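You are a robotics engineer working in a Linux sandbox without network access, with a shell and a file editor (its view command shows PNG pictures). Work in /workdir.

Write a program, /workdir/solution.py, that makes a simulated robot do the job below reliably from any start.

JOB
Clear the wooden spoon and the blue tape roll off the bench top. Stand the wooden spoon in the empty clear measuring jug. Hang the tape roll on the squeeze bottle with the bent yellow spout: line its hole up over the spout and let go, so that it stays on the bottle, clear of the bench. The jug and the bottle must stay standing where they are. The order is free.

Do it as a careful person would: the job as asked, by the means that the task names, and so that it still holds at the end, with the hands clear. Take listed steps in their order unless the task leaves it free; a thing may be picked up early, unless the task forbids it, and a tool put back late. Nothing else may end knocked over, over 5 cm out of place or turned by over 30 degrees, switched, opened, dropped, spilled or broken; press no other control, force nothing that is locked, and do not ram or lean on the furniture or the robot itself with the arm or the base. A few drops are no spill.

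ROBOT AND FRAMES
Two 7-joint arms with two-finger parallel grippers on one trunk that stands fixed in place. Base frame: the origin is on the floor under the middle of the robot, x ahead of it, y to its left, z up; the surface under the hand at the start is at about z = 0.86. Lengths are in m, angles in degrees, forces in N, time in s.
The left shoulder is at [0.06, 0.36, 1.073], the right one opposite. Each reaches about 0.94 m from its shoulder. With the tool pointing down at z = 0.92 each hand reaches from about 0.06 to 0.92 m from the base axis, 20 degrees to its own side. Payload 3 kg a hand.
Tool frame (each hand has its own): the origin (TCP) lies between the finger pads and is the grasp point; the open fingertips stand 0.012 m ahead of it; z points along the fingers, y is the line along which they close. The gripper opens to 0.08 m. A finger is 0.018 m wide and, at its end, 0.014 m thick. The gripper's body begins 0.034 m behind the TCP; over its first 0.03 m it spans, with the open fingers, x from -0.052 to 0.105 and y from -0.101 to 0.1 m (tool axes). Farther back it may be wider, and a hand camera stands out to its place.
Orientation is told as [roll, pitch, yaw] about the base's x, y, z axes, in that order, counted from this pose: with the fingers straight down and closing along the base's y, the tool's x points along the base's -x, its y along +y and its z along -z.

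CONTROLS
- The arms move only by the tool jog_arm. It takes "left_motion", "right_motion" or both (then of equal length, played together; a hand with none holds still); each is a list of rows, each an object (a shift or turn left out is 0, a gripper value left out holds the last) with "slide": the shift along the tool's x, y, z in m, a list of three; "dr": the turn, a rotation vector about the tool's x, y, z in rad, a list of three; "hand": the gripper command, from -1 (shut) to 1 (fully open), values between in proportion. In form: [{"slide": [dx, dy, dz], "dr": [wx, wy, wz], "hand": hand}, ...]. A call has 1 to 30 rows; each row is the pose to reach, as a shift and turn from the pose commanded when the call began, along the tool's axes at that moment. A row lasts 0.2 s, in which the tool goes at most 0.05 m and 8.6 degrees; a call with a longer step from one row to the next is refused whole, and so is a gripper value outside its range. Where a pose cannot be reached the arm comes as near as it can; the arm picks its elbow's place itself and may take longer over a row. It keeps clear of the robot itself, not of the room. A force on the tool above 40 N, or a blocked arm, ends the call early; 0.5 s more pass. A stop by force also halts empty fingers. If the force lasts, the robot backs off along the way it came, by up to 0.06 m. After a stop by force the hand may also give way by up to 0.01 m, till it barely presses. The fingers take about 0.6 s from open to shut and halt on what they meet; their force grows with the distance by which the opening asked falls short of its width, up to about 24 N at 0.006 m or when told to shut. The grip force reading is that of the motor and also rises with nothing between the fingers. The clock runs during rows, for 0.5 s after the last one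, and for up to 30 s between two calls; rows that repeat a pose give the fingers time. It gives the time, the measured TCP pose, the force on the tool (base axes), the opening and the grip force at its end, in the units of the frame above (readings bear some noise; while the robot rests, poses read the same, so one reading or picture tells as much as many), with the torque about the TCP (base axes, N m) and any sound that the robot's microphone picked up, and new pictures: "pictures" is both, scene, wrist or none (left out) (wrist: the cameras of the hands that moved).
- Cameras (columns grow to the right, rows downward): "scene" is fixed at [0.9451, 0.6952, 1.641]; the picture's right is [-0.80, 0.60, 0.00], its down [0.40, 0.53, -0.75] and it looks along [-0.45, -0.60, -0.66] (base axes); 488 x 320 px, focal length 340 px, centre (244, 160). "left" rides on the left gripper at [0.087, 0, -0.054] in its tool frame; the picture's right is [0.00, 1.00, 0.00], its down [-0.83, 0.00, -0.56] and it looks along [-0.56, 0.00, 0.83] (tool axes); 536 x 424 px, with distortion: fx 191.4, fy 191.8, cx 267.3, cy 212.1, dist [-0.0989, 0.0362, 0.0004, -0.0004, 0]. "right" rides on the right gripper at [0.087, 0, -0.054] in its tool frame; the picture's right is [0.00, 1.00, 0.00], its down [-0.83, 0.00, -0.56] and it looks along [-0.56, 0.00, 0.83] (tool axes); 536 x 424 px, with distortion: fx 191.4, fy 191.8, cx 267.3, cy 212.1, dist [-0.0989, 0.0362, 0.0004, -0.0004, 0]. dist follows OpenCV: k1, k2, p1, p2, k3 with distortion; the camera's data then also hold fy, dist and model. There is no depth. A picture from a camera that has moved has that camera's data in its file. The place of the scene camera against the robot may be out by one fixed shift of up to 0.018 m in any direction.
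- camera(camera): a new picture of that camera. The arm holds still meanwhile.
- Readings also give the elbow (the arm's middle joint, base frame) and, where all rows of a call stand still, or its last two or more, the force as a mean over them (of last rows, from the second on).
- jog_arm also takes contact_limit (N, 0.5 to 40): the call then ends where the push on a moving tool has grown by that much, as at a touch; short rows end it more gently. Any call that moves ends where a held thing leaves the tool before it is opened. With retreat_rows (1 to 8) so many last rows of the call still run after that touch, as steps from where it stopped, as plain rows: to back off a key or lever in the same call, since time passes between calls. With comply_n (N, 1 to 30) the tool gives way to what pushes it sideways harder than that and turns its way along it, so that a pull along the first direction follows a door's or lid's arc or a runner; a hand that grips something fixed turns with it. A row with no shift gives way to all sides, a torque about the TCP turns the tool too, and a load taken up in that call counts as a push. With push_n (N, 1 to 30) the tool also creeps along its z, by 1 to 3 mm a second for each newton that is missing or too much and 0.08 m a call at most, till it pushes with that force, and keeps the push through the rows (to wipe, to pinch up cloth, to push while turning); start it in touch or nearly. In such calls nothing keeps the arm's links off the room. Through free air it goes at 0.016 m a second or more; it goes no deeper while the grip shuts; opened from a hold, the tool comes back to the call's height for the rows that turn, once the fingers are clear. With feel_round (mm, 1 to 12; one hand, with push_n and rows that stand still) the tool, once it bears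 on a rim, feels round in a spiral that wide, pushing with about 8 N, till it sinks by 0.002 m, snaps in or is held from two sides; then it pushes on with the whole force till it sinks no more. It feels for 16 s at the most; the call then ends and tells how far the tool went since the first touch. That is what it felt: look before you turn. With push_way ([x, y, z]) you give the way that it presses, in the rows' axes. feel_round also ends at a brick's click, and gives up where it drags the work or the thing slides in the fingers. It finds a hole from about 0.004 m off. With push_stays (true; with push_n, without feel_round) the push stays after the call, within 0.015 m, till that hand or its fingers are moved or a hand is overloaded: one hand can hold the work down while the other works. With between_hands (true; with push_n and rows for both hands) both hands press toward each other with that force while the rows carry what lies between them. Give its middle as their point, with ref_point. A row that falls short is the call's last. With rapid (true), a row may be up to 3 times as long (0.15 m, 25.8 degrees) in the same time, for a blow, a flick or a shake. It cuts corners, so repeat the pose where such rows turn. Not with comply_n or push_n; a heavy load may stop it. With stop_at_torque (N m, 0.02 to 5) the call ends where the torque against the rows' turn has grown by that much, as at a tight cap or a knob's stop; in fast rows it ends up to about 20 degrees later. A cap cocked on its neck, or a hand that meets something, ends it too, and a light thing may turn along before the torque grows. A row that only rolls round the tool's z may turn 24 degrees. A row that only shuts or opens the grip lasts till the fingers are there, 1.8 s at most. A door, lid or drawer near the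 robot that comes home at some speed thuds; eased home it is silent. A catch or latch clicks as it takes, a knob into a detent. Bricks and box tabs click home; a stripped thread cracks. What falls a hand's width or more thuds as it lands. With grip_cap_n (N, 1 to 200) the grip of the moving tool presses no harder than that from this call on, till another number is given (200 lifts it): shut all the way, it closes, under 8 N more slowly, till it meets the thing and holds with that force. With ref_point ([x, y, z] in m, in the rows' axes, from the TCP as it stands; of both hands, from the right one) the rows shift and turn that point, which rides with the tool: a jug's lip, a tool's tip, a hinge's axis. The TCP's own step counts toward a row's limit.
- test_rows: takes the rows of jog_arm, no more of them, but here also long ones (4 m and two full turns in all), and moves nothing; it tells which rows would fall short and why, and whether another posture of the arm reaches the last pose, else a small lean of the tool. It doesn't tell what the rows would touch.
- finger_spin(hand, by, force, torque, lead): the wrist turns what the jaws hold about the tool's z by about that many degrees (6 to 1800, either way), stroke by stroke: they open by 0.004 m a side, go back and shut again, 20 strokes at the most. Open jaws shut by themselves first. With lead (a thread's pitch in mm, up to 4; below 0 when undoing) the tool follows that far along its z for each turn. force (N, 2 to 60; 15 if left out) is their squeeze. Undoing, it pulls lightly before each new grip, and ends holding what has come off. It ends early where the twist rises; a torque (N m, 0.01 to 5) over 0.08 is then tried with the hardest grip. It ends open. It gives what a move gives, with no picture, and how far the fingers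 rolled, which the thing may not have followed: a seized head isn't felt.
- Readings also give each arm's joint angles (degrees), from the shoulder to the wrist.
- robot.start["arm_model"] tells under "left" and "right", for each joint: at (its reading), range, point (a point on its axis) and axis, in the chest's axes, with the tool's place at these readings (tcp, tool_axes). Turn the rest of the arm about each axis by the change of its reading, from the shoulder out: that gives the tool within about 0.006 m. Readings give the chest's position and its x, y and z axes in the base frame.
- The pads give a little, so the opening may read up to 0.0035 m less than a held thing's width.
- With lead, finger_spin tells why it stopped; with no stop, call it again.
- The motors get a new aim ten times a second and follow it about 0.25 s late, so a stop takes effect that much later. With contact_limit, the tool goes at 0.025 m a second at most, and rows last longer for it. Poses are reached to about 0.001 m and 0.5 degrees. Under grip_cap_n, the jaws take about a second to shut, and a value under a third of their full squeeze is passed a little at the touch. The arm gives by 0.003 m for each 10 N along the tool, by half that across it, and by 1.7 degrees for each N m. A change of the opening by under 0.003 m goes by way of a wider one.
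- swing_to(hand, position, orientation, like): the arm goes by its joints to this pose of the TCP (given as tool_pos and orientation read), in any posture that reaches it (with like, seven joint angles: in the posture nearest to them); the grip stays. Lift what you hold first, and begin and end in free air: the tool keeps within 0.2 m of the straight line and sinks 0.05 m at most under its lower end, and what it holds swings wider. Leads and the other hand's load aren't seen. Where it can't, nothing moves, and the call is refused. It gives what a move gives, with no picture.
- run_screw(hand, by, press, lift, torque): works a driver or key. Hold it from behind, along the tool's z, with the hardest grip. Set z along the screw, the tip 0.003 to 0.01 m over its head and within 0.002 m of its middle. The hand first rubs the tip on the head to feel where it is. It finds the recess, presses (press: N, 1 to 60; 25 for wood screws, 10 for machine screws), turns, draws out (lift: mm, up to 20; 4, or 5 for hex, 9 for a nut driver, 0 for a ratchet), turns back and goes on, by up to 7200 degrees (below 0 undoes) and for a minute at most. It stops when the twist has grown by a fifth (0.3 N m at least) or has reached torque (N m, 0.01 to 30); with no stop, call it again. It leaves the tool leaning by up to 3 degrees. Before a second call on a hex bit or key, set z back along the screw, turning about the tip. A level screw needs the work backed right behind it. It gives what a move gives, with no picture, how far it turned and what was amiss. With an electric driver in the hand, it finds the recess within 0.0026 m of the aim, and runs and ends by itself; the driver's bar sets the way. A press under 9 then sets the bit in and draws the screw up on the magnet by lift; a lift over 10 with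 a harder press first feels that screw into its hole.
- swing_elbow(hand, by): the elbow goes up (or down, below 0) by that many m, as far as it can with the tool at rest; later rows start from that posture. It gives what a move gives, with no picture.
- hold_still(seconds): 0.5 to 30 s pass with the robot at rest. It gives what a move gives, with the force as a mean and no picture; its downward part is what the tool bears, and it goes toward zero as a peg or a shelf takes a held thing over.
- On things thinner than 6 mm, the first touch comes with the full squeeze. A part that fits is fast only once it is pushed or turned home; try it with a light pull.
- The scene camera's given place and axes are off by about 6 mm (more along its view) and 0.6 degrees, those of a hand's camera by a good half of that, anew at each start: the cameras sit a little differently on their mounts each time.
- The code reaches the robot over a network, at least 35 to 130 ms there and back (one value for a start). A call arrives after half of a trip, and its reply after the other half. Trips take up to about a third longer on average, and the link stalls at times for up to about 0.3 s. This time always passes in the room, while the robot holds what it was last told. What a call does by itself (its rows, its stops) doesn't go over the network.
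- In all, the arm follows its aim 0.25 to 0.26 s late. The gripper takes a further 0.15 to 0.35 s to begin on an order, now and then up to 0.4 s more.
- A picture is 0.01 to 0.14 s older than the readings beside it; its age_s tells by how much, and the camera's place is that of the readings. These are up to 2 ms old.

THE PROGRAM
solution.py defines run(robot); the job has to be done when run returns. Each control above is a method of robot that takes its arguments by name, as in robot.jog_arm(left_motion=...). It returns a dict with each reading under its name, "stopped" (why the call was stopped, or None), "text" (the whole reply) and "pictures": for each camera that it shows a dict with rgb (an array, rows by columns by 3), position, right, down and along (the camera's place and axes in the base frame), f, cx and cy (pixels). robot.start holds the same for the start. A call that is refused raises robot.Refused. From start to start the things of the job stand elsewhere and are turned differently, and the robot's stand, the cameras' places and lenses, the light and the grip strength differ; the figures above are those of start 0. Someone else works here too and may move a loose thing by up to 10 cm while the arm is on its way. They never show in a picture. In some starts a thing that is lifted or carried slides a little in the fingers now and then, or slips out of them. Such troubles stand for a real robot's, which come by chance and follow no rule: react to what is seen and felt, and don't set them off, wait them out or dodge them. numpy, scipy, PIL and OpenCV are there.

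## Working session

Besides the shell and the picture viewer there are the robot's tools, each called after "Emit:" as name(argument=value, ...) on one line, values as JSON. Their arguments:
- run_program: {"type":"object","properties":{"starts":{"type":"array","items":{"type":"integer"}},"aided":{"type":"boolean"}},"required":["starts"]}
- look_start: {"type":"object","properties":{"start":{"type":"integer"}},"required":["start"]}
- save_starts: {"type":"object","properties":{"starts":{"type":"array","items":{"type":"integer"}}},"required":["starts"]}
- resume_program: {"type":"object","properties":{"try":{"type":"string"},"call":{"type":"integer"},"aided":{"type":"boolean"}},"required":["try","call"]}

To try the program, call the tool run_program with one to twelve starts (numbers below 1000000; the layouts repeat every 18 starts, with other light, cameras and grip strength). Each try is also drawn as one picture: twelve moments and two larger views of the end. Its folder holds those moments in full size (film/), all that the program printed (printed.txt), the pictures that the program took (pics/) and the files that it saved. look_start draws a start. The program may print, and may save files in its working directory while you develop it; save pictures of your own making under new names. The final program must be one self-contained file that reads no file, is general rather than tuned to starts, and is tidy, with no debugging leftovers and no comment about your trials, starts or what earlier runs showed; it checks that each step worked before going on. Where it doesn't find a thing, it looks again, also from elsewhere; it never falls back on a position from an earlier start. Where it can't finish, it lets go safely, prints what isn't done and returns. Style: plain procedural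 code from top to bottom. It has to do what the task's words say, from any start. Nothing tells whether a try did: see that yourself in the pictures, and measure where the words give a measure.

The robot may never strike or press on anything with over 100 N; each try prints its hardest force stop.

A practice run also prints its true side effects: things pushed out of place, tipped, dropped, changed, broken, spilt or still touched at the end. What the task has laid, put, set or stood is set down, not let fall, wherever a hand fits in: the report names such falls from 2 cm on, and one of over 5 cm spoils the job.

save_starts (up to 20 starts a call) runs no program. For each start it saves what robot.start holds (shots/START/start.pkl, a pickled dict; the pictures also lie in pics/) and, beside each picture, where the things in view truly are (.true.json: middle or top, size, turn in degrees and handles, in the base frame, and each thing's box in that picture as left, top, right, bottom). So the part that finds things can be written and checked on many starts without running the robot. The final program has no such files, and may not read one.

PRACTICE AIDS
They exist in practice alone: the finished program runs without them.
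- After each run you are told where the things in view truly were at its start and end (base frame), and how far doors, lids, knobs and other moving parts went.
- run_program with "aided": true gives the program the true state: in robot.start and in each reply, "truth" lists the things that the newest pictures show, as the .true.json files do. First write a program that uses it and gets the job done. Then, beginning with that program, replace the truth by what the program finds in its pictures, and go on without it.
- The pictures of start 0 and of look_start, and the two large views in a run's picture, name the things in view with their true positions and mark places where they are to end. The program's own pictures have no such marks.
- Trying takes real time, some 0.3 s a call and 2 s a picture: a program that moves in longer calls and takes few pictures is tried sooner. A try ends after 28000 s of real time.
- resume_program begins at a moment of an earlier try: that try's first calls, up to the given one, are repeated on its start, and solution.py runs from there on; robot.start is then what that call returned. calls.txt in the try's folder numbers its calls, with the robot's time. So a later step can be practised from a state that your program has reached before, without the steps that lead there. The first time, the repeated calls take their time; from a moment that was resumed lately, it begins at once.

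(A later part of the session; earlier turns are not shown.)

```bash
cd /workdir; ls; ls runs | tail -20; cat runs/021_start127/log.txt; wc -l src/*.py
```

```text
dev
pics
runs
shots
solution.py
src
src_bak_a
src_bak_b
start0
019_start51
019_start55
020_start108
020_start110
020_start111
020_start112
020_start113
020_start114
020_start116
020_start117
020_start118
020_start120
020_start121
020_start125
021_start120
021_start125
021_start127
021_start133
021_start141
021_start142
  locate jug [ 0.604 -0.213  0.86 ] 0.36
  locate bottle [0.769 0.174 0.86 ] 0.48
  locate spoon [ 0.78  -0.045  0.866] 0.7
  locate tape [0.609 0.216 0.869] 0.91
plan spoon left style 19 path 0 [ 29.  55. -19.  53.  24.  74.  94.] t 30.0
  swing 19 1.4s [-0. -1.  0.  1. -0. -0. -0.] [-0.4 -0.4  0.3]
  refit 20 spoon s0.77 [3.2 0.6] -0.2 err [ 0 -1  0]
  refit 22 spoon s0.49 [ 4.7 33. ] -0.2 err [ 4 32  0]
>> Setback: the spoon has been moved
  locate jug [ 0.604 -0.213  0.86 ] 0.36
  locate bottle [0.769 0.173 0.86 ] 0.48
  locate spoon [ 0.779 -0.045  0.866] 0.69
  locate tape [0.609 0.215 0.869] 0.9
plan spoon left style 19 path 0 [ 29.  55. -19.  52.  24.  74.  94.] t 91.7
  swing 42 1.3s [ 0.  0. -1. -1.  0.  0. -0.] [-0.2 -0.1 -0.5]
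  refit 43 spoon s0.71 [ 3.  -0.2] -0.2 err [ 0 -2  0]
  refit 45 spoon s0.49 [ 5.  31.6] -0.1 err [ 4 29  0]
>> Setback: the spoon has been moved
  locate jug [ 0.604 -0.213  0.86 ] 0.36
  locate bottle [0.769 0.173 0.86 ] 0.48
  locate spoon [ 0.779 -0.045  0.866] 0.7
  locate tape [0.61  0.216 0.869] 0.9
plan spoon right style 26 path 0 [ 35.  52. -23.  59.  24.  70. 110.] t 152.2
  swing 65 1.4s [ 1.  0. -1. -0.  1.  0. -1.] [-0.2 -0.6 -0.5]
  refit 66 spoon s0.67 [4.  6.9] 0.1 err [0 5 0]
  refit 68 spoon s0.58 [0.5 1.3] 0.0 err [1 6 0]
  held spoon s0.90 [ 8.2 -0.4  9.3] turn [-0.  -3.   0.3] w 0.0107 err [1 9 0]
>> Setback: the spoon cannot be brought home in this grip
  locate jug [ 0.604 -0.213  0.86 ] 0.35
  locate bottle [0.769 0.174 0.86 ] 0.48
  locate spoon [0.676 0.016 0.866] 0.6 0.09
  locate tape [0.609 0.215 0.869] 0.89
plan spoon left style 0 path 0 [ 18.  29.   7.  95.   6.  54. -77.] t 232.1
  refit 94 spoon s0.39 [3.6 3.1] -0.2 err [1 1 0]
  refit 94 spoon s0.39 [-0.4  8.2] -1.4 err [1 1 0]
  refit 94 spoon s0.09 [-5.5 -0.3] 1.8 err [ 176 -100    0]
  locate spoon [0.679 0.019 0.866] 0.39 0.04
  refit 96 spoon s0.03 [13.2 -2.5] 5.5 err [-59  48   0]
>> Setback: the spoon has been moved
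  locate jug [ 0.604 -0.213  0.86 ] 0.34
  locate bottle [0.769 0.174 0.86 ] 0.49
  locate spoon [ 0.748 -0.034  0.866] 0.71 0.05
  locate tape [0.609 0.215 0.869] 0.91
plan spoon left style 6 path 0 [ 23.  50.   5.  59.   4.  68. -70.] t 279.7
  refit 115 spoon s0.58 [4.7 4.6] -0.1 err [1 2 0]
  refit 117 spoon s0.52 [-0.1  1.9] -0.0 err [0 4 0]
STOP 119 306.8 stopped in row 1 (left hand): the force on the tool passed its limit at 40 N (the readings are from after the stop); the commanded pose is now the measured one
  held spoon s0.19 [-1.6  1.3  7.6] turn [  0.1 -36.9  -0.6] w 0.0129 err [ 6 25 90]
place 21 [  50.   35.   -6.   77.  -18.   18. -154.]
  held spoon s0.02 [ -4.9 -11.6  25.9] turn [-2.5 55.2 -3.4] w 0.0129 err [-78 -64 290]
  refit 125 jug s0.74 [3.  1.1] -0.0 err [ 0  1 -1]
place 20 [  40.   35.    9.   77.   -2.   16. -183.]
  swing 127 1.5s [-2.  0.  3. -0. -4.  0.  3.] [-0.6  0.1  0.7]
  held spoon s-0.03 [-10.8 -14.3  23.9] turn [ 0.3 42.5  0.5] w 0.0129 err [ -88 -226  269]
  held spoon s-0.04 [-9.7  7.9 24.5] turn [ 2.4 44.5  4.2] w 0.0129 err [-102 -240  208]
  held spoon s-0.02 [-10.2 -18.9  24.3] turn [ 1.6 43.5  2.8] w 0.0129 err [ -84 -223  153]
  locate jug [ 0.604 -0.213  0.86 ] 0.35
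  locate bottle [0.769 0.174 0.86 ] 0.49
  locate spoon [ 0.748 -0.034  0.866] 0.71 0.05
  locate tape [0.61  0.216 0.869] 0.89
plan spoon left style 6 path 0 [ 23.  50.   5.  59.   4.  68. -71.] t 372.9
  refit 154 spoon s0.58 [4.3 5.1] -0.1 err [1 3 0]
  refit 156 spoon s0.51 [-0.3  2.1] -0.1 err [1 5 0]
  held spoon s0.93 [-22.4  -0.1  12.4] turn [ 0.  -0.4  0. ] w 0.0108 err [1 3 0]
place 20 [  44.   34.    3.   79.   -8.   15. -173.]
  held spoon s0.93 [-23.3  -1.6  13.6] turn [0.  0.2 0.3] w 0.0108 err [2 0 1]
  refit 164 jug s0.74 [3.  0.9] 0.0 err [ 0  0 -1]
place 20 [  43.   34.    3.   78.   -8.   16. -173.]
  swing 166 1.0s [ 0.  0. -1. -0.  1. -0. -1.] [ 0.  -0.1 -0.5]
  held spoon s0.96 [-23.2  -1.   14.1] turn [-0.   0.2 -0. ] w 0.0108 err [ 2 -1  1]
  held spoon s0.98 [-23.1  -1.1  14. ] turn [-0.   0.  -0.1] w 0.0108 err [ 3 -1  1]
  held spoon s0.98 [-23.  -1.  14.] turn [-0.  0. -0.] w 0.0108 err [ 2 -1  1]
  locate jug [ 0.604 -0.212  0.86 ] 0.34
  locate bottle [0.769 0.174 0.86 ] 0.48
  locate spoon [ 0.644 -0.251  0.983] 0.24 0.69
  locate tape [0.61  0.215 0.869] 0.9
plan tape left style 8 path 9 [ 26.  17.  -5. 110.  -7.  72. -21.] t 465.5
  refit 191 tape s0.97 [1.1 0.5] 0.0 err [0 1 0]
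  refit 193 tape s0.93 [-0.2 -0.2] 0.0 err [-1  1  0]
  held tape s0.99 [-1.3 48.6  8.3] turn [0.4 0.2 0.2] w 0.0238 err [0 1 0]
place 0 [  -6.   30.   22.   70.  -11.   82. -105.]
  held tape s0.98 [-0.9 48.2  7.8] turn [0.2 0.1 0.1] w 0.0238 err [0 1 0]
  refit 199 bottle s0.52 [2.5 2.1] -0.9 err [0 1 0]
place 1 [  -2.   26.   13.   76.   -1.   72. -131.]
  held tape s0.97 [-0.6 48.   8.1] turn [-0.2  0.1 -0.1] w 0.0238 err [0 1 1]
  held tape s0.94 [-1.7 48.5  7.8] turn [ 0.1 -0.4  0. ] w 0.0238 err [1 0 0]
  held tape s0.95 [-1.9 48.7  8.4] turn [ 0.1 -0.1  0. ] w 0.0238 err [ 0 -1  0]
  held tape s0.97 [-1.2 48.7  8.2] turn [0.  0.2 0. ] w 0.0237 err [0 0 0]
  held tape s0.96 [-0.5 48.   7.7] turn [-0.1  0.1 -0. ] w 0.0237 err [1 0 1]
  locate jug [ 0.604 -0.212  0.86 ] 0.33
  locate bottle [0.769 0.174 0.86 ] 0.35
  locate spoon [ 0.644 -0.251  0.983] 0.24 0.68
  locate tape [0.777 0.187 1.004] 0.14 0.54
>> Done: the spoon is at the jug.
>> Done: the tape is at the bottle.
  150 src/a_head.py
  344 src/b_vision.py
  254 src/c_arm.py
  130 src/d_move.py
  339 src/e_job.py
 1217 total
```

```bash
cd /workdir; cat src/a_head.py src/b_vision.py
```

```text
"""Stand the wooden spoon in the measuring jug and hang the tape roll on the squeeze bottle.

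The wrist cameras survey the bench, and models of the four things are fitted to the pictures.
For each thing a hand and a grip are chosen that suit both the picking and the placing. Every
step is checked; after a setback the hand backs out and the job goes on from what is then seen.

Lengths are in metres and angles in degrees. A pose is a pair (position, rotation matrix).
"""
import itertools

import cv2
import numpy as np
from scipy import ndimage, optimize
from scipy.spatial.distance import cdist
from scipy.spatial.transform import Rotation, Slerp

BENCH = 0.86
UP = np.array([0.0, 0.0, 1.0])
TOOL_DOWN = np.diag([-1.0, 1.0, -1.0])
CAMERA = np.array([0.087, 0.0, -0.054])
HANDS = {'left': 1, 'right': -1}
WORK_AREA = (0.30, 1.05, -0.75, 0.75)
PARKED = np.array([0.35, 0.62, 1.27])
# Places for each hand's camera, as (x, distances to its own side); the second set is a reserve.
LOOKOUTS, LOOKOUT_HEIGHT = [(0.58, (0.1, 0.44)), (0.5, (0.27, 0.6))], 1.28
CLUTTER_CELL, CLUTTER_HEIGHT = 0.006, 0.2
# Points beside or behind a camera are drawn this many pixels from the middle of its picture.
FAR_OFF = 4000

ELBOW_UP = np.array([0.0, 25.0, 0.0, 95.0, 0.0, 60.0, 0.0])
JOINT_MARGIN, STRAIGHTEST_ELBOW, MOST_FOLDED_WRIST = 6, 36, 140
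# Balls that cover the forearm: distance back from the wrist, distance to the side, radius.
FOREARM = np.array([[0.0, 0.0, 0.06], [0.0, 0.075, 0.06], [0.06, 0.09, 0.036], [0.12, 0.085, 0.036],
                    [0.18, 0.05, 0.05], [0.22, 0.0, 0.06], [0.3, 0.0, 0.06]])

# Spoon: x runs from its middle to the tip of the bowl.
SPOON_HALF = 0.1495
# Jug: the origin is under the middle of its rim, x points to the pouring lip.
RIM_RADIUS, RIM_HEIGHT = 0.0545, 0.109
# Tape roll: the origin is its middle, z is its axis.
TAPE_OUTER, TAPE_CORE, TAPE_HALF, TAPE_WALL = 0.0595, 0.0408, 0.0095, 0.0478
# Bottle: the origin is under its axis, x points along the spout; rows are (x, z, radius).
SPOUT = np.array([[0.0, 0.166, 0.003], [0.0, 0.193, 0.003], [0.004, 0.203, 0.003],
                  [0.014, 0.2075, 0.003], [0.029, 0.206, 0.003], [0.040, 0.200, 0.003],
                  [0.050, 0.189, 0.0026], [0.065, 0.171, 0.0013]])

# Ways for the roll onto the bottle: first its front edge dips under the tip of the spout, then
# its back comes down over the cap. Each has a cost and rows of (tilt, mm along, mm above the bench).
# Steep ways leave more room round the spout, flat ones ask less of the arm's reach.
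THREADINGS = [
    (0, [(20, 50, 265), (50, 66, 230), (58, 64, 202), (62, 48, 192), (62, 30, 192),
         (48, 20, 188), (36, 20, 182), (28, 22, 176), (24, 25, 172)]),
    (1.5, [(20, 50, 265), (38, 60, 230), (42, 60, 206), (50, 52, 196), (50, 40, 192),
           (50, 28, 188), (44, 20, 186), (32, 22, 178), (24, 25, 172)]),
    (5, [(20, 50, 265), (34, 56, 224), (38, 54, 206), (40, 42, 194), (40, 30, 186),
         (36, 22, 182), (32, 22, 178), (28, 22, 176), (24, 25, 172)])]

# Each thing's way home is gone in stages, with a look before each: (first pose, end, how far short
# of its aim a touch may stop it). The roll's last stage only corrects for a last slide in the fingers.
STAGES = {'spoon': [(0, 2, 0.005), (2, 3, 0.005), (3, 4, 0.02)],
          'tape': [(0, 2, 0.005), (2, 4, 0.005), (4, 7, 0.005), (7, 9, 0.005), (8, 9, 0.005)]}
HOMES = {'spoon': 'jug', 'tape': 'bottle'}
ATTEMPTS = 12
# The cost of laying a thing down to take it anew, and the crowding above which the arm feels its way.
REGRIP_COST, TIGHT = 14, 1.5

# Least scores at which a thing counts as seen, and as seen so well that no search is needed.
SURE = {'spoon': 0.25, 'tape': 0.35, 'bottle': 0.22, 'jug': 0.13}
CLEAR = {'spoon': 0.45, 'tape': 0.6, 'bottle': 0.35, 'jug': 0.25}
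# Least share of a thing that must show past the hand for its place to be checked.
LEAST_SHOWN = {'spoon': 0.2, 'tape': 0.2, 'bottle': 0.65, 'jug': 0.55}
# Openings of the gripper.
OPEN_TO_PICK = {'spoon': 0.04, 'tape': 0.05}
OPEN_TO_LEAVE = {'spoon': 0.04, 'tape': 0.032}
LEAST_WIDTH = {'spoon': 0.006, 'tape': 0.012}


# ---------------------------------------------------------------- geometry

def turn(axis, degrees):
    return Rotation.from_euler(axis, degrees, degrees=True).as_matrix()


def turn_by(vector):
    return Rotation.from_rotvec(vector).as_matrix()


def rotation_vector(matrix):
    return Rotation.from_matrix(matrix).as_rotvec()


def heading(vector):
    return np.degrees(np.arctan2(vector[1], vector[0]))


def placed(pose, points):
    return pose[0] + np.asarray(points) @ pose[1].T


def compose(outer, inner):
    return placed(outer, inner[0]), outer[1] @ inner[1]


def inverse(pose):
    return -pose[0] @ pose[1], pose[1].T


def standing(x, y, yaw, z=BENCH):
    return np.array([x, y, z]), turn('z', yaw)


def shifted(pose, shift):
    return pose[0] + shift, pose[1]


def apart(first, second):
    """Distance and angle between two poses."""
    return (np.linalg.norm(first[0] - second[0]),
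            np.degrees(np.linalg.norm(rotation_vector(first[1].T @ second[1]))))


def stacked(poses):
    return np.array([pose[0] for pose in poses]), np.array([pose[1] for pose in poses])


def around(pose, reach):
    return pose[0][0] - reach, pose[0][0] + reach, pose[0][1] - reach, pose[0][1] + reach


def circle(radius, z, count=32, x=0.0):
    angle = np.linspace(0, 2 * np.pi, count, endpoint=False)
    return np.stack([x + radius * np.cos(angle), radius * np.sin(angle), np.full(count, z)], 1)


def ball(centre, radius):
    ways = np.array([w for w in itertools.product((-1, 0, 1), repeat=3) if any(w)], float)
    return np.asarray(centre) + radius * ways / np.linalg.norm(ways, axis=1, keepdims=True)


def spoon_in_jug(toward, lean, tip):
    """The spoon in the jug's frame, bowl down, its handle leaning toward a heading."""
    spin = turn('z', toward + 180) @ turn('y', 90 - lean)
    return turn('z', toward) @ tip - SPOON_HALF * spin[:, 0], spin


def tape_on_bottle(tilt, x, z, spin=0):
    """The roll in the bottle's frame, front edge down by tilt; x and z are in mm."""
    return np.array([x, 0, z]) / 1000, turn('y', tilt) @ turn('z', spin)


# ---------------------------------------------------------------- pictures

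def project(view, points):
    """Pixel coordinates of points; those outside the lens's field land off the picture."""
    local = (points - view['position']) @ view['axes']
    depth = np.maximum(local[..., 2], 1e-3)
    x, y = local[..., 0] / depth, local[..., 1] / depth
    k1, k2, p1, p2, k3 = view['dist']
    r2 = np.minimum(x * x + y * y, 6.0)
    gain = 1 + r2 * (k1 + r2 * (k2 + r2 * k3))
    u = x * gain + 2 * p1 * x * y + p2 * (r2 + 2 * x * x)
    v = y * gain + 2 * p2 * x * y + p1 * (r2 + 2 * y * y)
    offset = np.stack([u, v], -1) * view['focal']
    return view['centre'] + offset / np.maximum(np.linalg.norm(offset, axis=-1, keepdims=True) / FAR_OFF, 1)


def sample(image, pixels):
    return ndimage.map_coordinates(image, [pixels[..., 1], pixels[..., 0]], order=1)


def ramp(values, low, high):
    return np.clip((values - low) / (high - low), 0, 1).astype(np.float32)


def moved_view(view, pose):
    return {**view, 'position': placed(pose, view['position']), 'axes': pose[1] @ view['axes']}


def gripper_shapes(width):
    """Corner points, in the tool frame, of convex pieces that cover the fingers and the body."""
    pieces = [[(0, 0.013), (0.015, 0.013), (0.015, -0.006), (0, -0.006)],
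              [(0.007, -0.004), (0.016, -0.004), (0.029, -0.021), (0.029, -0.04), (0.013, -0.04)]]
    fingers = [[[x, side * (width / 2 + y), z] for y, z in piece for x in (-0.0105, 0.0105)]
               for piece in pieces for side in (-1, 1)]
    body = [[[0.021, y + dy, z] for dy in (0, 0.02) for z in (-0.034, -0.07)] for y in np.arange(-0.1, 0.09, 0.02)]
    return fingers + body


def held_shapes(name, pose):
    """Convex pieces that cover a held thing, with a little to spare."""
    if name == 'spoon':
        return [placed(pose, ball([0, 0, 0], 0.002)[:, None] + part[1]).reshape(-1, 3) for part in spoon_parts()]
    section = np.array([circle(r, z, 24) for r in (0.036, 0.0615) for z in (-0.011, 0.011)])
    return [placed(pose, section[:, [k - 1, k]]).reshape(-1, 3) for k in range(24)]


def blank(view, shapes):
    for shape in shapes:
        hull = cv2.convexHull(project(view, np.array(shape)).astype(np.float32))
        cv2.fillConvexPoly(view['valid'], np.round(hull).astype(np.int32), 0.0)


def make_view(picture):
    """Camera model and colour maps of a picture; colours count from the bench's own."""
    view = {'position': np.array(picture['position'], float),
            'axes': np.stack([picture[k] for k in ('right', 'down', 'along')], 1),
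            'focal': np.array([picture['f'], picture.get('fy', picture['f'])]),
            'centre': np.array([picture['cx'], picture['cy']]) - 0.5,
            'dist': picture.get('dist', np.zeros(5))}
    log = np.log(cv2.GaussianBlur(picture['rgb'].astype(np.float32), (0, 0), 0.6) + 6)
    red, blue, light = log[..., 0] - log[..., 1], log[..., 2] - log[..., 1], log[..., 1]
    wood = (red > 0.02) & (red < 0.3) & (blue < -0.2) & (blue > -0.65)
    if wood.sum() < 500:
        wood[:] = True
    wood &= light >= np.median(light[wood])
    red, blue, light = (c - np.median(c[wood]) for c in (red, blue, light))
    cool = blue - red
    disc = cv2.getStructuringElement(cv2.MORPH_ELLIPSE, (7, 7))
    line = np.maximum(cv2.morphologyEx(light, cv2.MORPH_BLACKHAT, disc),
                      cv2.morphologyEx(light, cv2.MORPH_TOPHAT, disc))
    view['tape'] = ramp(cool, 0.55, 1.0) * ramp(light - blue, -1.0, -1.25)
    view['grey'] = ramp(cool, 0.08, 0.32) * ramp(cool, 0.9, 0.7) * ramp(light, -1.2, -0.9)
    view['yellow'] = ramp(-blue, 0.06, 0.3) * ramp(red, 0.15, 0.08)
    view['spoon'] = ramp(red, 0.02, 0.095) * ramp(red, 0.4, 0.3) * ramp(blue, -0.3, -0.18)
    view['dark'] = ramp(light, -0.35, -1.1)
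    view['black'] = ramp(cv2.erode(light, np.ones((3, 3))), -1.0, -1.4)
    view['line'] = ramp(line, 0.03, 0.3)
    view['bare'] = ramp(cool, 0.28, 0.2) * ramp(red, 0.3, 0.2) * ramp(light, -0.8, -0.6)
    view['plain'] = cv2.erode(view['bare'] * (1 - view['yellow']), np.ones((3, 3)))
    view['plain'] *= ramp(cv2.blur(view['line'], (5, 5)), 0.3, 0.1)
    view['valid'] = np.ones(light.shape, np.float32)
    return view


def plan_view(views, name, z, area, cell):
    """One colour map of several views, laid onto the level plane at height z."""
    xs, ys = np.arange(area[0], area[1], cell), np.arange(area[2], area[3], cell)
    points = np.stack(np.meshgrid(xs, ys, [z], indexing='ij'), -1)[:, :, 0]
    total, weight = 0.0, 0.0
    for view in views:
        pixels = project(view, points)
        seen = sample(view['valid'], pixels) / np.sum((points - view['position']) ** 2, -1)
        total, weight = total + seen * sample(view[name], pixels), weight + seen
    return (total / np.maximum(weight, 1e-6)).astype(np.float32)


def stencil(inside, outside, cell):
    """A filter that gives the mean over the inside points less the mean over the outside ones."""
    half = int(np.abs(np.vstack([inside, outside])[:, :2]).max() / cell) + 2
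    kernel = np.zeros((2 * half + 1, 2 * half + 1), np.float32)
    for points, sign in ((inside, 1), (outside, -1)):
        index = np.round(points[:, :2] / cell).astype(int) + half
        np.add.at(kernel, tuple(index.T), sign / len(points))
    return kernel


def matched(plan, inside, outside, cell):
    return cv2.filter2D(plan, -1, stencil(inside, outside, cell), borderType=cv2.BORDER_CONSTANT)


def peaks(scores, area, cell, count):
    """Places (x, y, score, index) of the highest separate peaks of a score map."""
    index = np.argwhere(scores == ndimage.maximum_filter(scores, int(0.04 / cell)))
    index = index[np.argsort(-scores[tuple(index.T)])[:count]]
    return [(area[0] + i * cell, area[2] + j * cell, scores[i, j], (i, j)) for i, j in index]


def outline_score(views, parts, pose, reach, least=0.4):
    """Mean colour contrast across the outlines of a thing's convex parts.

    A part is (colour map, points, sign, number of samples); reach is in pixels. Hidden
    stretches are left out of the mean, as long as the least share of the outline shows.
    """
    total, seen, count = 0.0, 0.0, 0
    for view in views:
        for name, points, sign, samples in parts:
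            hull = cv2.convexHull(project(view, placed(pose, points)).astype(np.float32))[:, 0]
            hull = np.vstack([hull, hull[:1]])
            run = np.append(0, np.cumsum(np.linalg.norm(np.diff(hull, axis=0), axis=1)))
            count += samples
            if len(hull) < 4 or np.abs(hull).max() > FAR_OFF / 2:
                continue
            start = run[np.argmin(hull[:, 0] + 0.37 * hull[:, 1])]
            at = (start + np.linspace(0, run[-1], samples, endpoint=False)[:, None] + [-1, 0, 1]) % run[-1]
            edge = np.stack([np.interp(at, run, hull[:, k]) for k in (0, 1)], -1)
            normal = (edge[:, 2] - edge[:, 0])[:, ::-1] * [1, -1]
            normal /= np.linalg.norm(normal, axis=1, keepdims=True) + 1e-9
            pixels = edge[:, 1] + reach * np.array([-1, -0.4, 0.4, 1])[:, None, None] * normal
            weight = sample(view['valid'], pixels).min(0)
            total += sign * weight @ ([0.5, 0.5, -0.5, -0.5] @ sample(view[name], pixels))
            seen += weight.sum()
    return total / max(seen, least * count)


def climb(score, start, steps, reaches):
    """Maximise score(values, reach), from a wide reach to a narrow one."""
    values, steps = np.array(start, float), np.array(steps, float)
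    for reach in reaches:
        simplex = np.vstack([np.zeros(len(values)), np.eye(len(values)) * reach / reaches[0]])
        best = optimize.minimize(lambda d: -score(values + d * steps, reach), simplex[0], method='Nelder-Mead',
                                 options={'initial_simplex': simplex, 'xatol': 0.02, 'fatol': 1e-3,
                                          'maxfev': 70 * len(values)})
        values = values + best.x * steps
    return values, -best.fun


# ---------------------------------------------------------------- finding the things

def spoon_parts():
    bowl = np.vstack([circle(1.0, 0.0) * [0.044, 0.0238, 0] + [0.1055, 0, 0.005],
                      circle(1.0, 0.0) * [0.034, 0.012, 0] + [0.102, 0, -0.004]])
    handle = np.vstack([ball([-0.1435, 0, 0], 0.0061), ball([0.066, 0, 0], 0.0049)])
    return [('spoon', handle, 1, 90), ('spoon', bowl, 1, 50)]


def tape_parts(face=1):
    outer = np.vstack([circle(TAPE_OUTER, z, 48) for z in (-TAPE_HALF, TAPE_HALF)])
    return [('tape', outer, 1, 80), ('tape', circle(TAPE_CORE, face * TAPE_HALF, 48), -1, 60)]


def bottle_parts():
    profile = [(0.034, 0.0), (0.037, 0.005), (0.037, 0.103), (0.0345, 0.116), (0.029, 0.129), (0.021, 0.142)]
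    parts = [('grey', np.vstack([circle(r, z) for r, z in profile]), 1, 60),
             ('yellow', np.vstack([circle(0.0212, z) for z in (0.143, 0.164)]), 1, 60)]
    balls = [ball([x, 0, z], r) for x, z, r in SPOUT]
    for piece in ((0, 1), (3, 4), (5, 6, 7)):
        parts.append(('yellow', np.vstack([balls[k] for k in piece]), 1, 14 * len(piece)))
    return parts


def refit(views, name, guess):
    """Pose and score of a thing that rests on the bench close to the guess."""
    if name == 'jug':
        return fit_jug(views, *guess[0][:2], heading(guess[1][:, 0]))
    parts = {'spoon': spoon_parts, 'tape': tape_parts, 'bottle': bottle_parts}[name]()
    freedoms = [[0.005, 0, 0, 0, 0, 0], [0, 0.005, 0, 0, 0, 0], [0, 0, 0, 0, 0, 4]]
    return fit_free(views, parts, guess, np.array(freedoms[:2] if name == 'tape' else freedoms))


def find_spoon(views, area):
    cell, z = 0.003, BENCH + 0.006
    plan = plan_view(views, 'spoon', z, area, cell)
    axis = np.outer(np.linspace(-0.14, 0.055, 40), [1, 0, 0])
    oval = circle(1.0, 0.0, 20)
    inside = np.vstack([axis, oval * [0.033, 0.016, 0] + [0.106, 0, 0]])
    outside = np.vstack([axis + [0, 0.016, 0], axis - [0, 0.016, 0], oval * [0.055, 0.034, 0] + [0.106, 0, 0]])
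    yaws = np.arange(0, 360, 4)
    scores = np.array([matched(plan, inside @ turn('z', a).T, outside @ turn('z', a).T, cell) for a in yaws])
    fits = [refit(views, 'spoon', standing(x, y, yaws[scores[:, i, j].argmax()], z))
            for x, y, _, (i, j) in peaks(scores.max(0), area, cell, 2)]
    return max(fits, key=lambda fit: fit[1])


def find_tape(views, area):
    cell = 0.003
    plan = plan_view(views, 'tape', BENCH + 2 * TAPE_HALF, area, cell)
    scores = matched(plan, circle(0.05, 0), np.vstack([circle(0.028, 0), circle(0.08, 0)]), cell)
    x, y, _, _ = peaks(scores, area, cell, 1)[0]
    return refit(views, 'tape', standing(x, y, 0, BENCH + TAPE_HALF))


def spout_heading(views, x, y):
    """The heading at which the arch of the spout stands out most in yellow."""
    line = np.array([[np.interp(t, range(len(SPOUT)), SPOUT[:, k]) for k in (0, 1)] for t in np.linspace(2.5, 7, 20)])
    yaws = np.arange(0, 360, 2)
    points = np.stack([x + np.outer(np.cos(np.radians(yaws)), line[:, 0]),
                       y + np.outer(np.sin(np.radians(yaws)), line[:, 0]),
                       BENCH + np.tile(line[:, 1], (len(yaws), 1))], -1)
    total = 0.0
    for view in views:
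        thin = cv2.morphologyEx(view['yellow'], cv2.MORPH_TOPHAT, np.ones((13, 13), np.uint8))
        total = total + sample(cv2.GaussianBlur(thin * view['valid'], (0, 0), 1.5), project(view, points)).mean(1)
    return yaws[np.argmax(total)]


def find_bottle(views, area):
    cell = 0.004
    body = sum(plan_view(views, 'grey', BENCH + z, area, cell) for z in (0.01, 0.04, 0.07)) / 3
    cap = plan_view(views, 'yellow', BENCH + 0.154, area, cell)
    scores = matched(cap, circle(0.012, 0), circle(0.042, 0), cell) * (0.3 + cv2.blur(body, (9, 9)))
    fits = [fit_free(views, bottle_parts()[:2], standing(x, y, 0), 0.005 * np.eye(6)[:2])
            for x, y, _, _ in peaks(scores, area, cell, 3)]
    x, y, _ = max(fits, key=lambda fit: fit[1])[0][0]
    return refit(views, 'bottle', standing(x, y, spout_heading(views, x, y)))


def rim_score(views, x, y, reach):
    """How clearly the jug's rim shows as a thin line around (x, y)."""
    total, seen = 0.0, 0.0
    radii = RIM_RADIUS + 0.001 * np.array([-reach / 2, 0, reach / 2, -9, 9])
    points = radii[:, None, None] * circle(1.0, 0, 72) + [x, y, BENCH + RIM_HEIGHT]
    for view in views:
        pixels = project(view, points)
        weight = sample(view['valid'], pixels).min(0)
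        line = sample(view['line'], pixels)
        total, seen = total + weight @ (line[:3].mean(0) - line[3:].mean(0)), seen + weight.sum()
    return total / max(seen, 36 * len(views))


def fit_jug(views, x, y, yaw):
    (x, y), score = climb(lambda v, reach: rim_score(views, *v, reach), [x, y], [0.003, 0.003], [5, 2])
    return standing(x, y, yaw), score


def find_jug(views, area):
    """The best rim that has a dark handle beside it and bare bench under it."""
    cell = 0.002
    plan = cv2.GaussianBlur(plan_view(views, 'line', BENCH + RIM_HEIGHT, area, cell), (0, 0), 0.8)
    scores = matched(plan, circle(RIM_RADIUS, 0, 120),
                     np.vstack([circle(RIM_RADIUS + d, 0, 120) for d in (-0.01, 0.01)]), cell)
    yaws = np.arange(0, 360, 5)
    handle = np.array([[[-0.086, 0, z] for z in (0.04, 0.06, 0.08, 0.095)] @ turn('z', a).T for a in yaws])
    fits = []
    for x, y, _, _ in peaks(scores, area, cell, 5):
        (foot, _), score = fit_jug(views, x, y, 0)
        dark = np.mean([sample(v['dark'], project(v, foot + handle)).mean(1) for v in views], 0)
        on_bench = np.mean([sample(v['bare'], project(v, foot + circle(0.05, 0))) for v in views])
        fits.append(((foot, turn('z', yaws[np.argmax(dark)])), score * (1 + dark.max()) / 2 * (0.3 + 0.7 * on_bench)))
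    return max(fits, key=lambda fit: fit[1])


def find_standing_spoon(views, jug):
    """The spoon with its tip on the jug's floor and its handle leaning over the rim."""
    def pose(values):
        lean, x, y = np.clip(values[1:], (28, -0.04, -0.025), (44, -0.005, 0.025))
        return compose(jug, spoon_in_jug(values[0], lean, [x, y, 0.005]))

    def score(values, reach):
        return outline_score(views, spoon_parts()[:1], pose(values), reach)

    guesses = [[toward, 37, -0.028, y] for toward in range(0, 360, 3) for y in (-0.012, 0, 0.012)]
    values, best = climb(score, max(guesses, key=lambda v: score(v, 6)), [3, 3, 0.004, 0.004], [6, 2.5])
    return pose(values), best


def find_hanging_tape(views, bottle):
    """The roll round the bottle's neck, at one of the slants at which it can come to rest."""
    fits = []
    for tilt, x, z in ((46, 17, 144), (25, 20, 165), (20, 0, 125), (0, 0, 112)):
        guess = compose(bottle, tape_on_bottle(tilt, x, z))
        pose, score = fit_free(views, tape_parts(), guess, np.eye(6)[:5] * [0.005, 0.005, 0.005, 8, 8, 0])
        height = (pose[0] - bottle[0]) @ pose[1][:, 2] / pose[1][2, 2]
        threaded = np.linalg.norm(bottle[0] + height * UP - pose[0]) < 0.045 and 0.06 < pose[0][2] - BENCH < 0.2
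        fits.append((pose, score * threaded))
    return max(fits, key=lambda fit: fit[1])


def fit_free(views, parts, guess, freedoms, reaches=(8, 2.5)):
    """Refine a pose along the given freedoms, each a row (shift, turn) in the thing's own axes."""
    def pose(values):
        change = values @ freedoms
        return compose(guess, (change[:3], turn_by(np.radians(change[3:]))))

    values, score = climb(lambda v, reach: outline_score(views, parts, pose(v), reach),
                          np.zeros(len(freedoms)), np.ones(len(freedoms)), reaches)
    return pose(values), score


def silhouette(view, parts, pose):
    mask = np.zeros(view['valid'].shape, np.uint8)
    for _, points, sign, _ in parts:
        hull = cv2.convexHull(project(view, placed(pose, points)).astype(np.float32))
        cv2.fillConvexPoly(mask, np.round(16 * hull).astype(np.int32), 255 * (sign > 0), cv2.LINE_AA, 4)
    return mask


def fit_held(view, name, last):
    """Pose of a held thing in the tool frame, from the area that its colour fills.

    Between flat pads it can slide and swivel, but hardly shift or turn in any other way.
    """
    parts = spoon_parts() if name == 'spoon' else tape_parts()
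    evidence = (2 * view[name] - 1) * view['valid'] / (1 + np.vdot(silhouette(view, parts, last), view['valid']))

    def pose(values):
        along, deeper, swivel, aside, askew = values
        change = [along, aside, deeper], turn('z' if name == 'spoon' else 'x', askew)
        return compose((np.zeros(3), turn('y', swivel)), compose(last, change))

    def score(values, _):
        doubt = abs(values[0]) + ((values[1] / 0.02) ** 2 if name == 'spoon' else 0)
        return np.vdot(silhouette(view, parts, pose(values)), evidence) - doubt

    guesses = [(along, 0, swivel, 0, 0) for along in (-0.012, 0, 0.012) for swivel in range(-42, 43, 6)]
    values, best = climb(score, max(guesses, key=lambda v: score(v, 0)), [0.006, 0.002, 3, 0.001, 1], [2, 1])
    return pose(values), best


def camera_error(views):
    """How far a hand's camera sits from its given place, from where it shows the open pads."""
    pads = [('dark', np.array([[x, side * y, z] for x in (-0.009, 0.009) for y in (0.0404, 0.0494)
                               for z in (-0.0046, 0.012)]), 1, 60) for side in (-1, 1)]
    pose, score = fit_free(views, pads, (np.zeros(3), np.eye(3)), 0.003 * np.eye(6)[:3], [12, 5, 2])
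    return -pose[0] if score > 0.3 else np.zeros(3)
```

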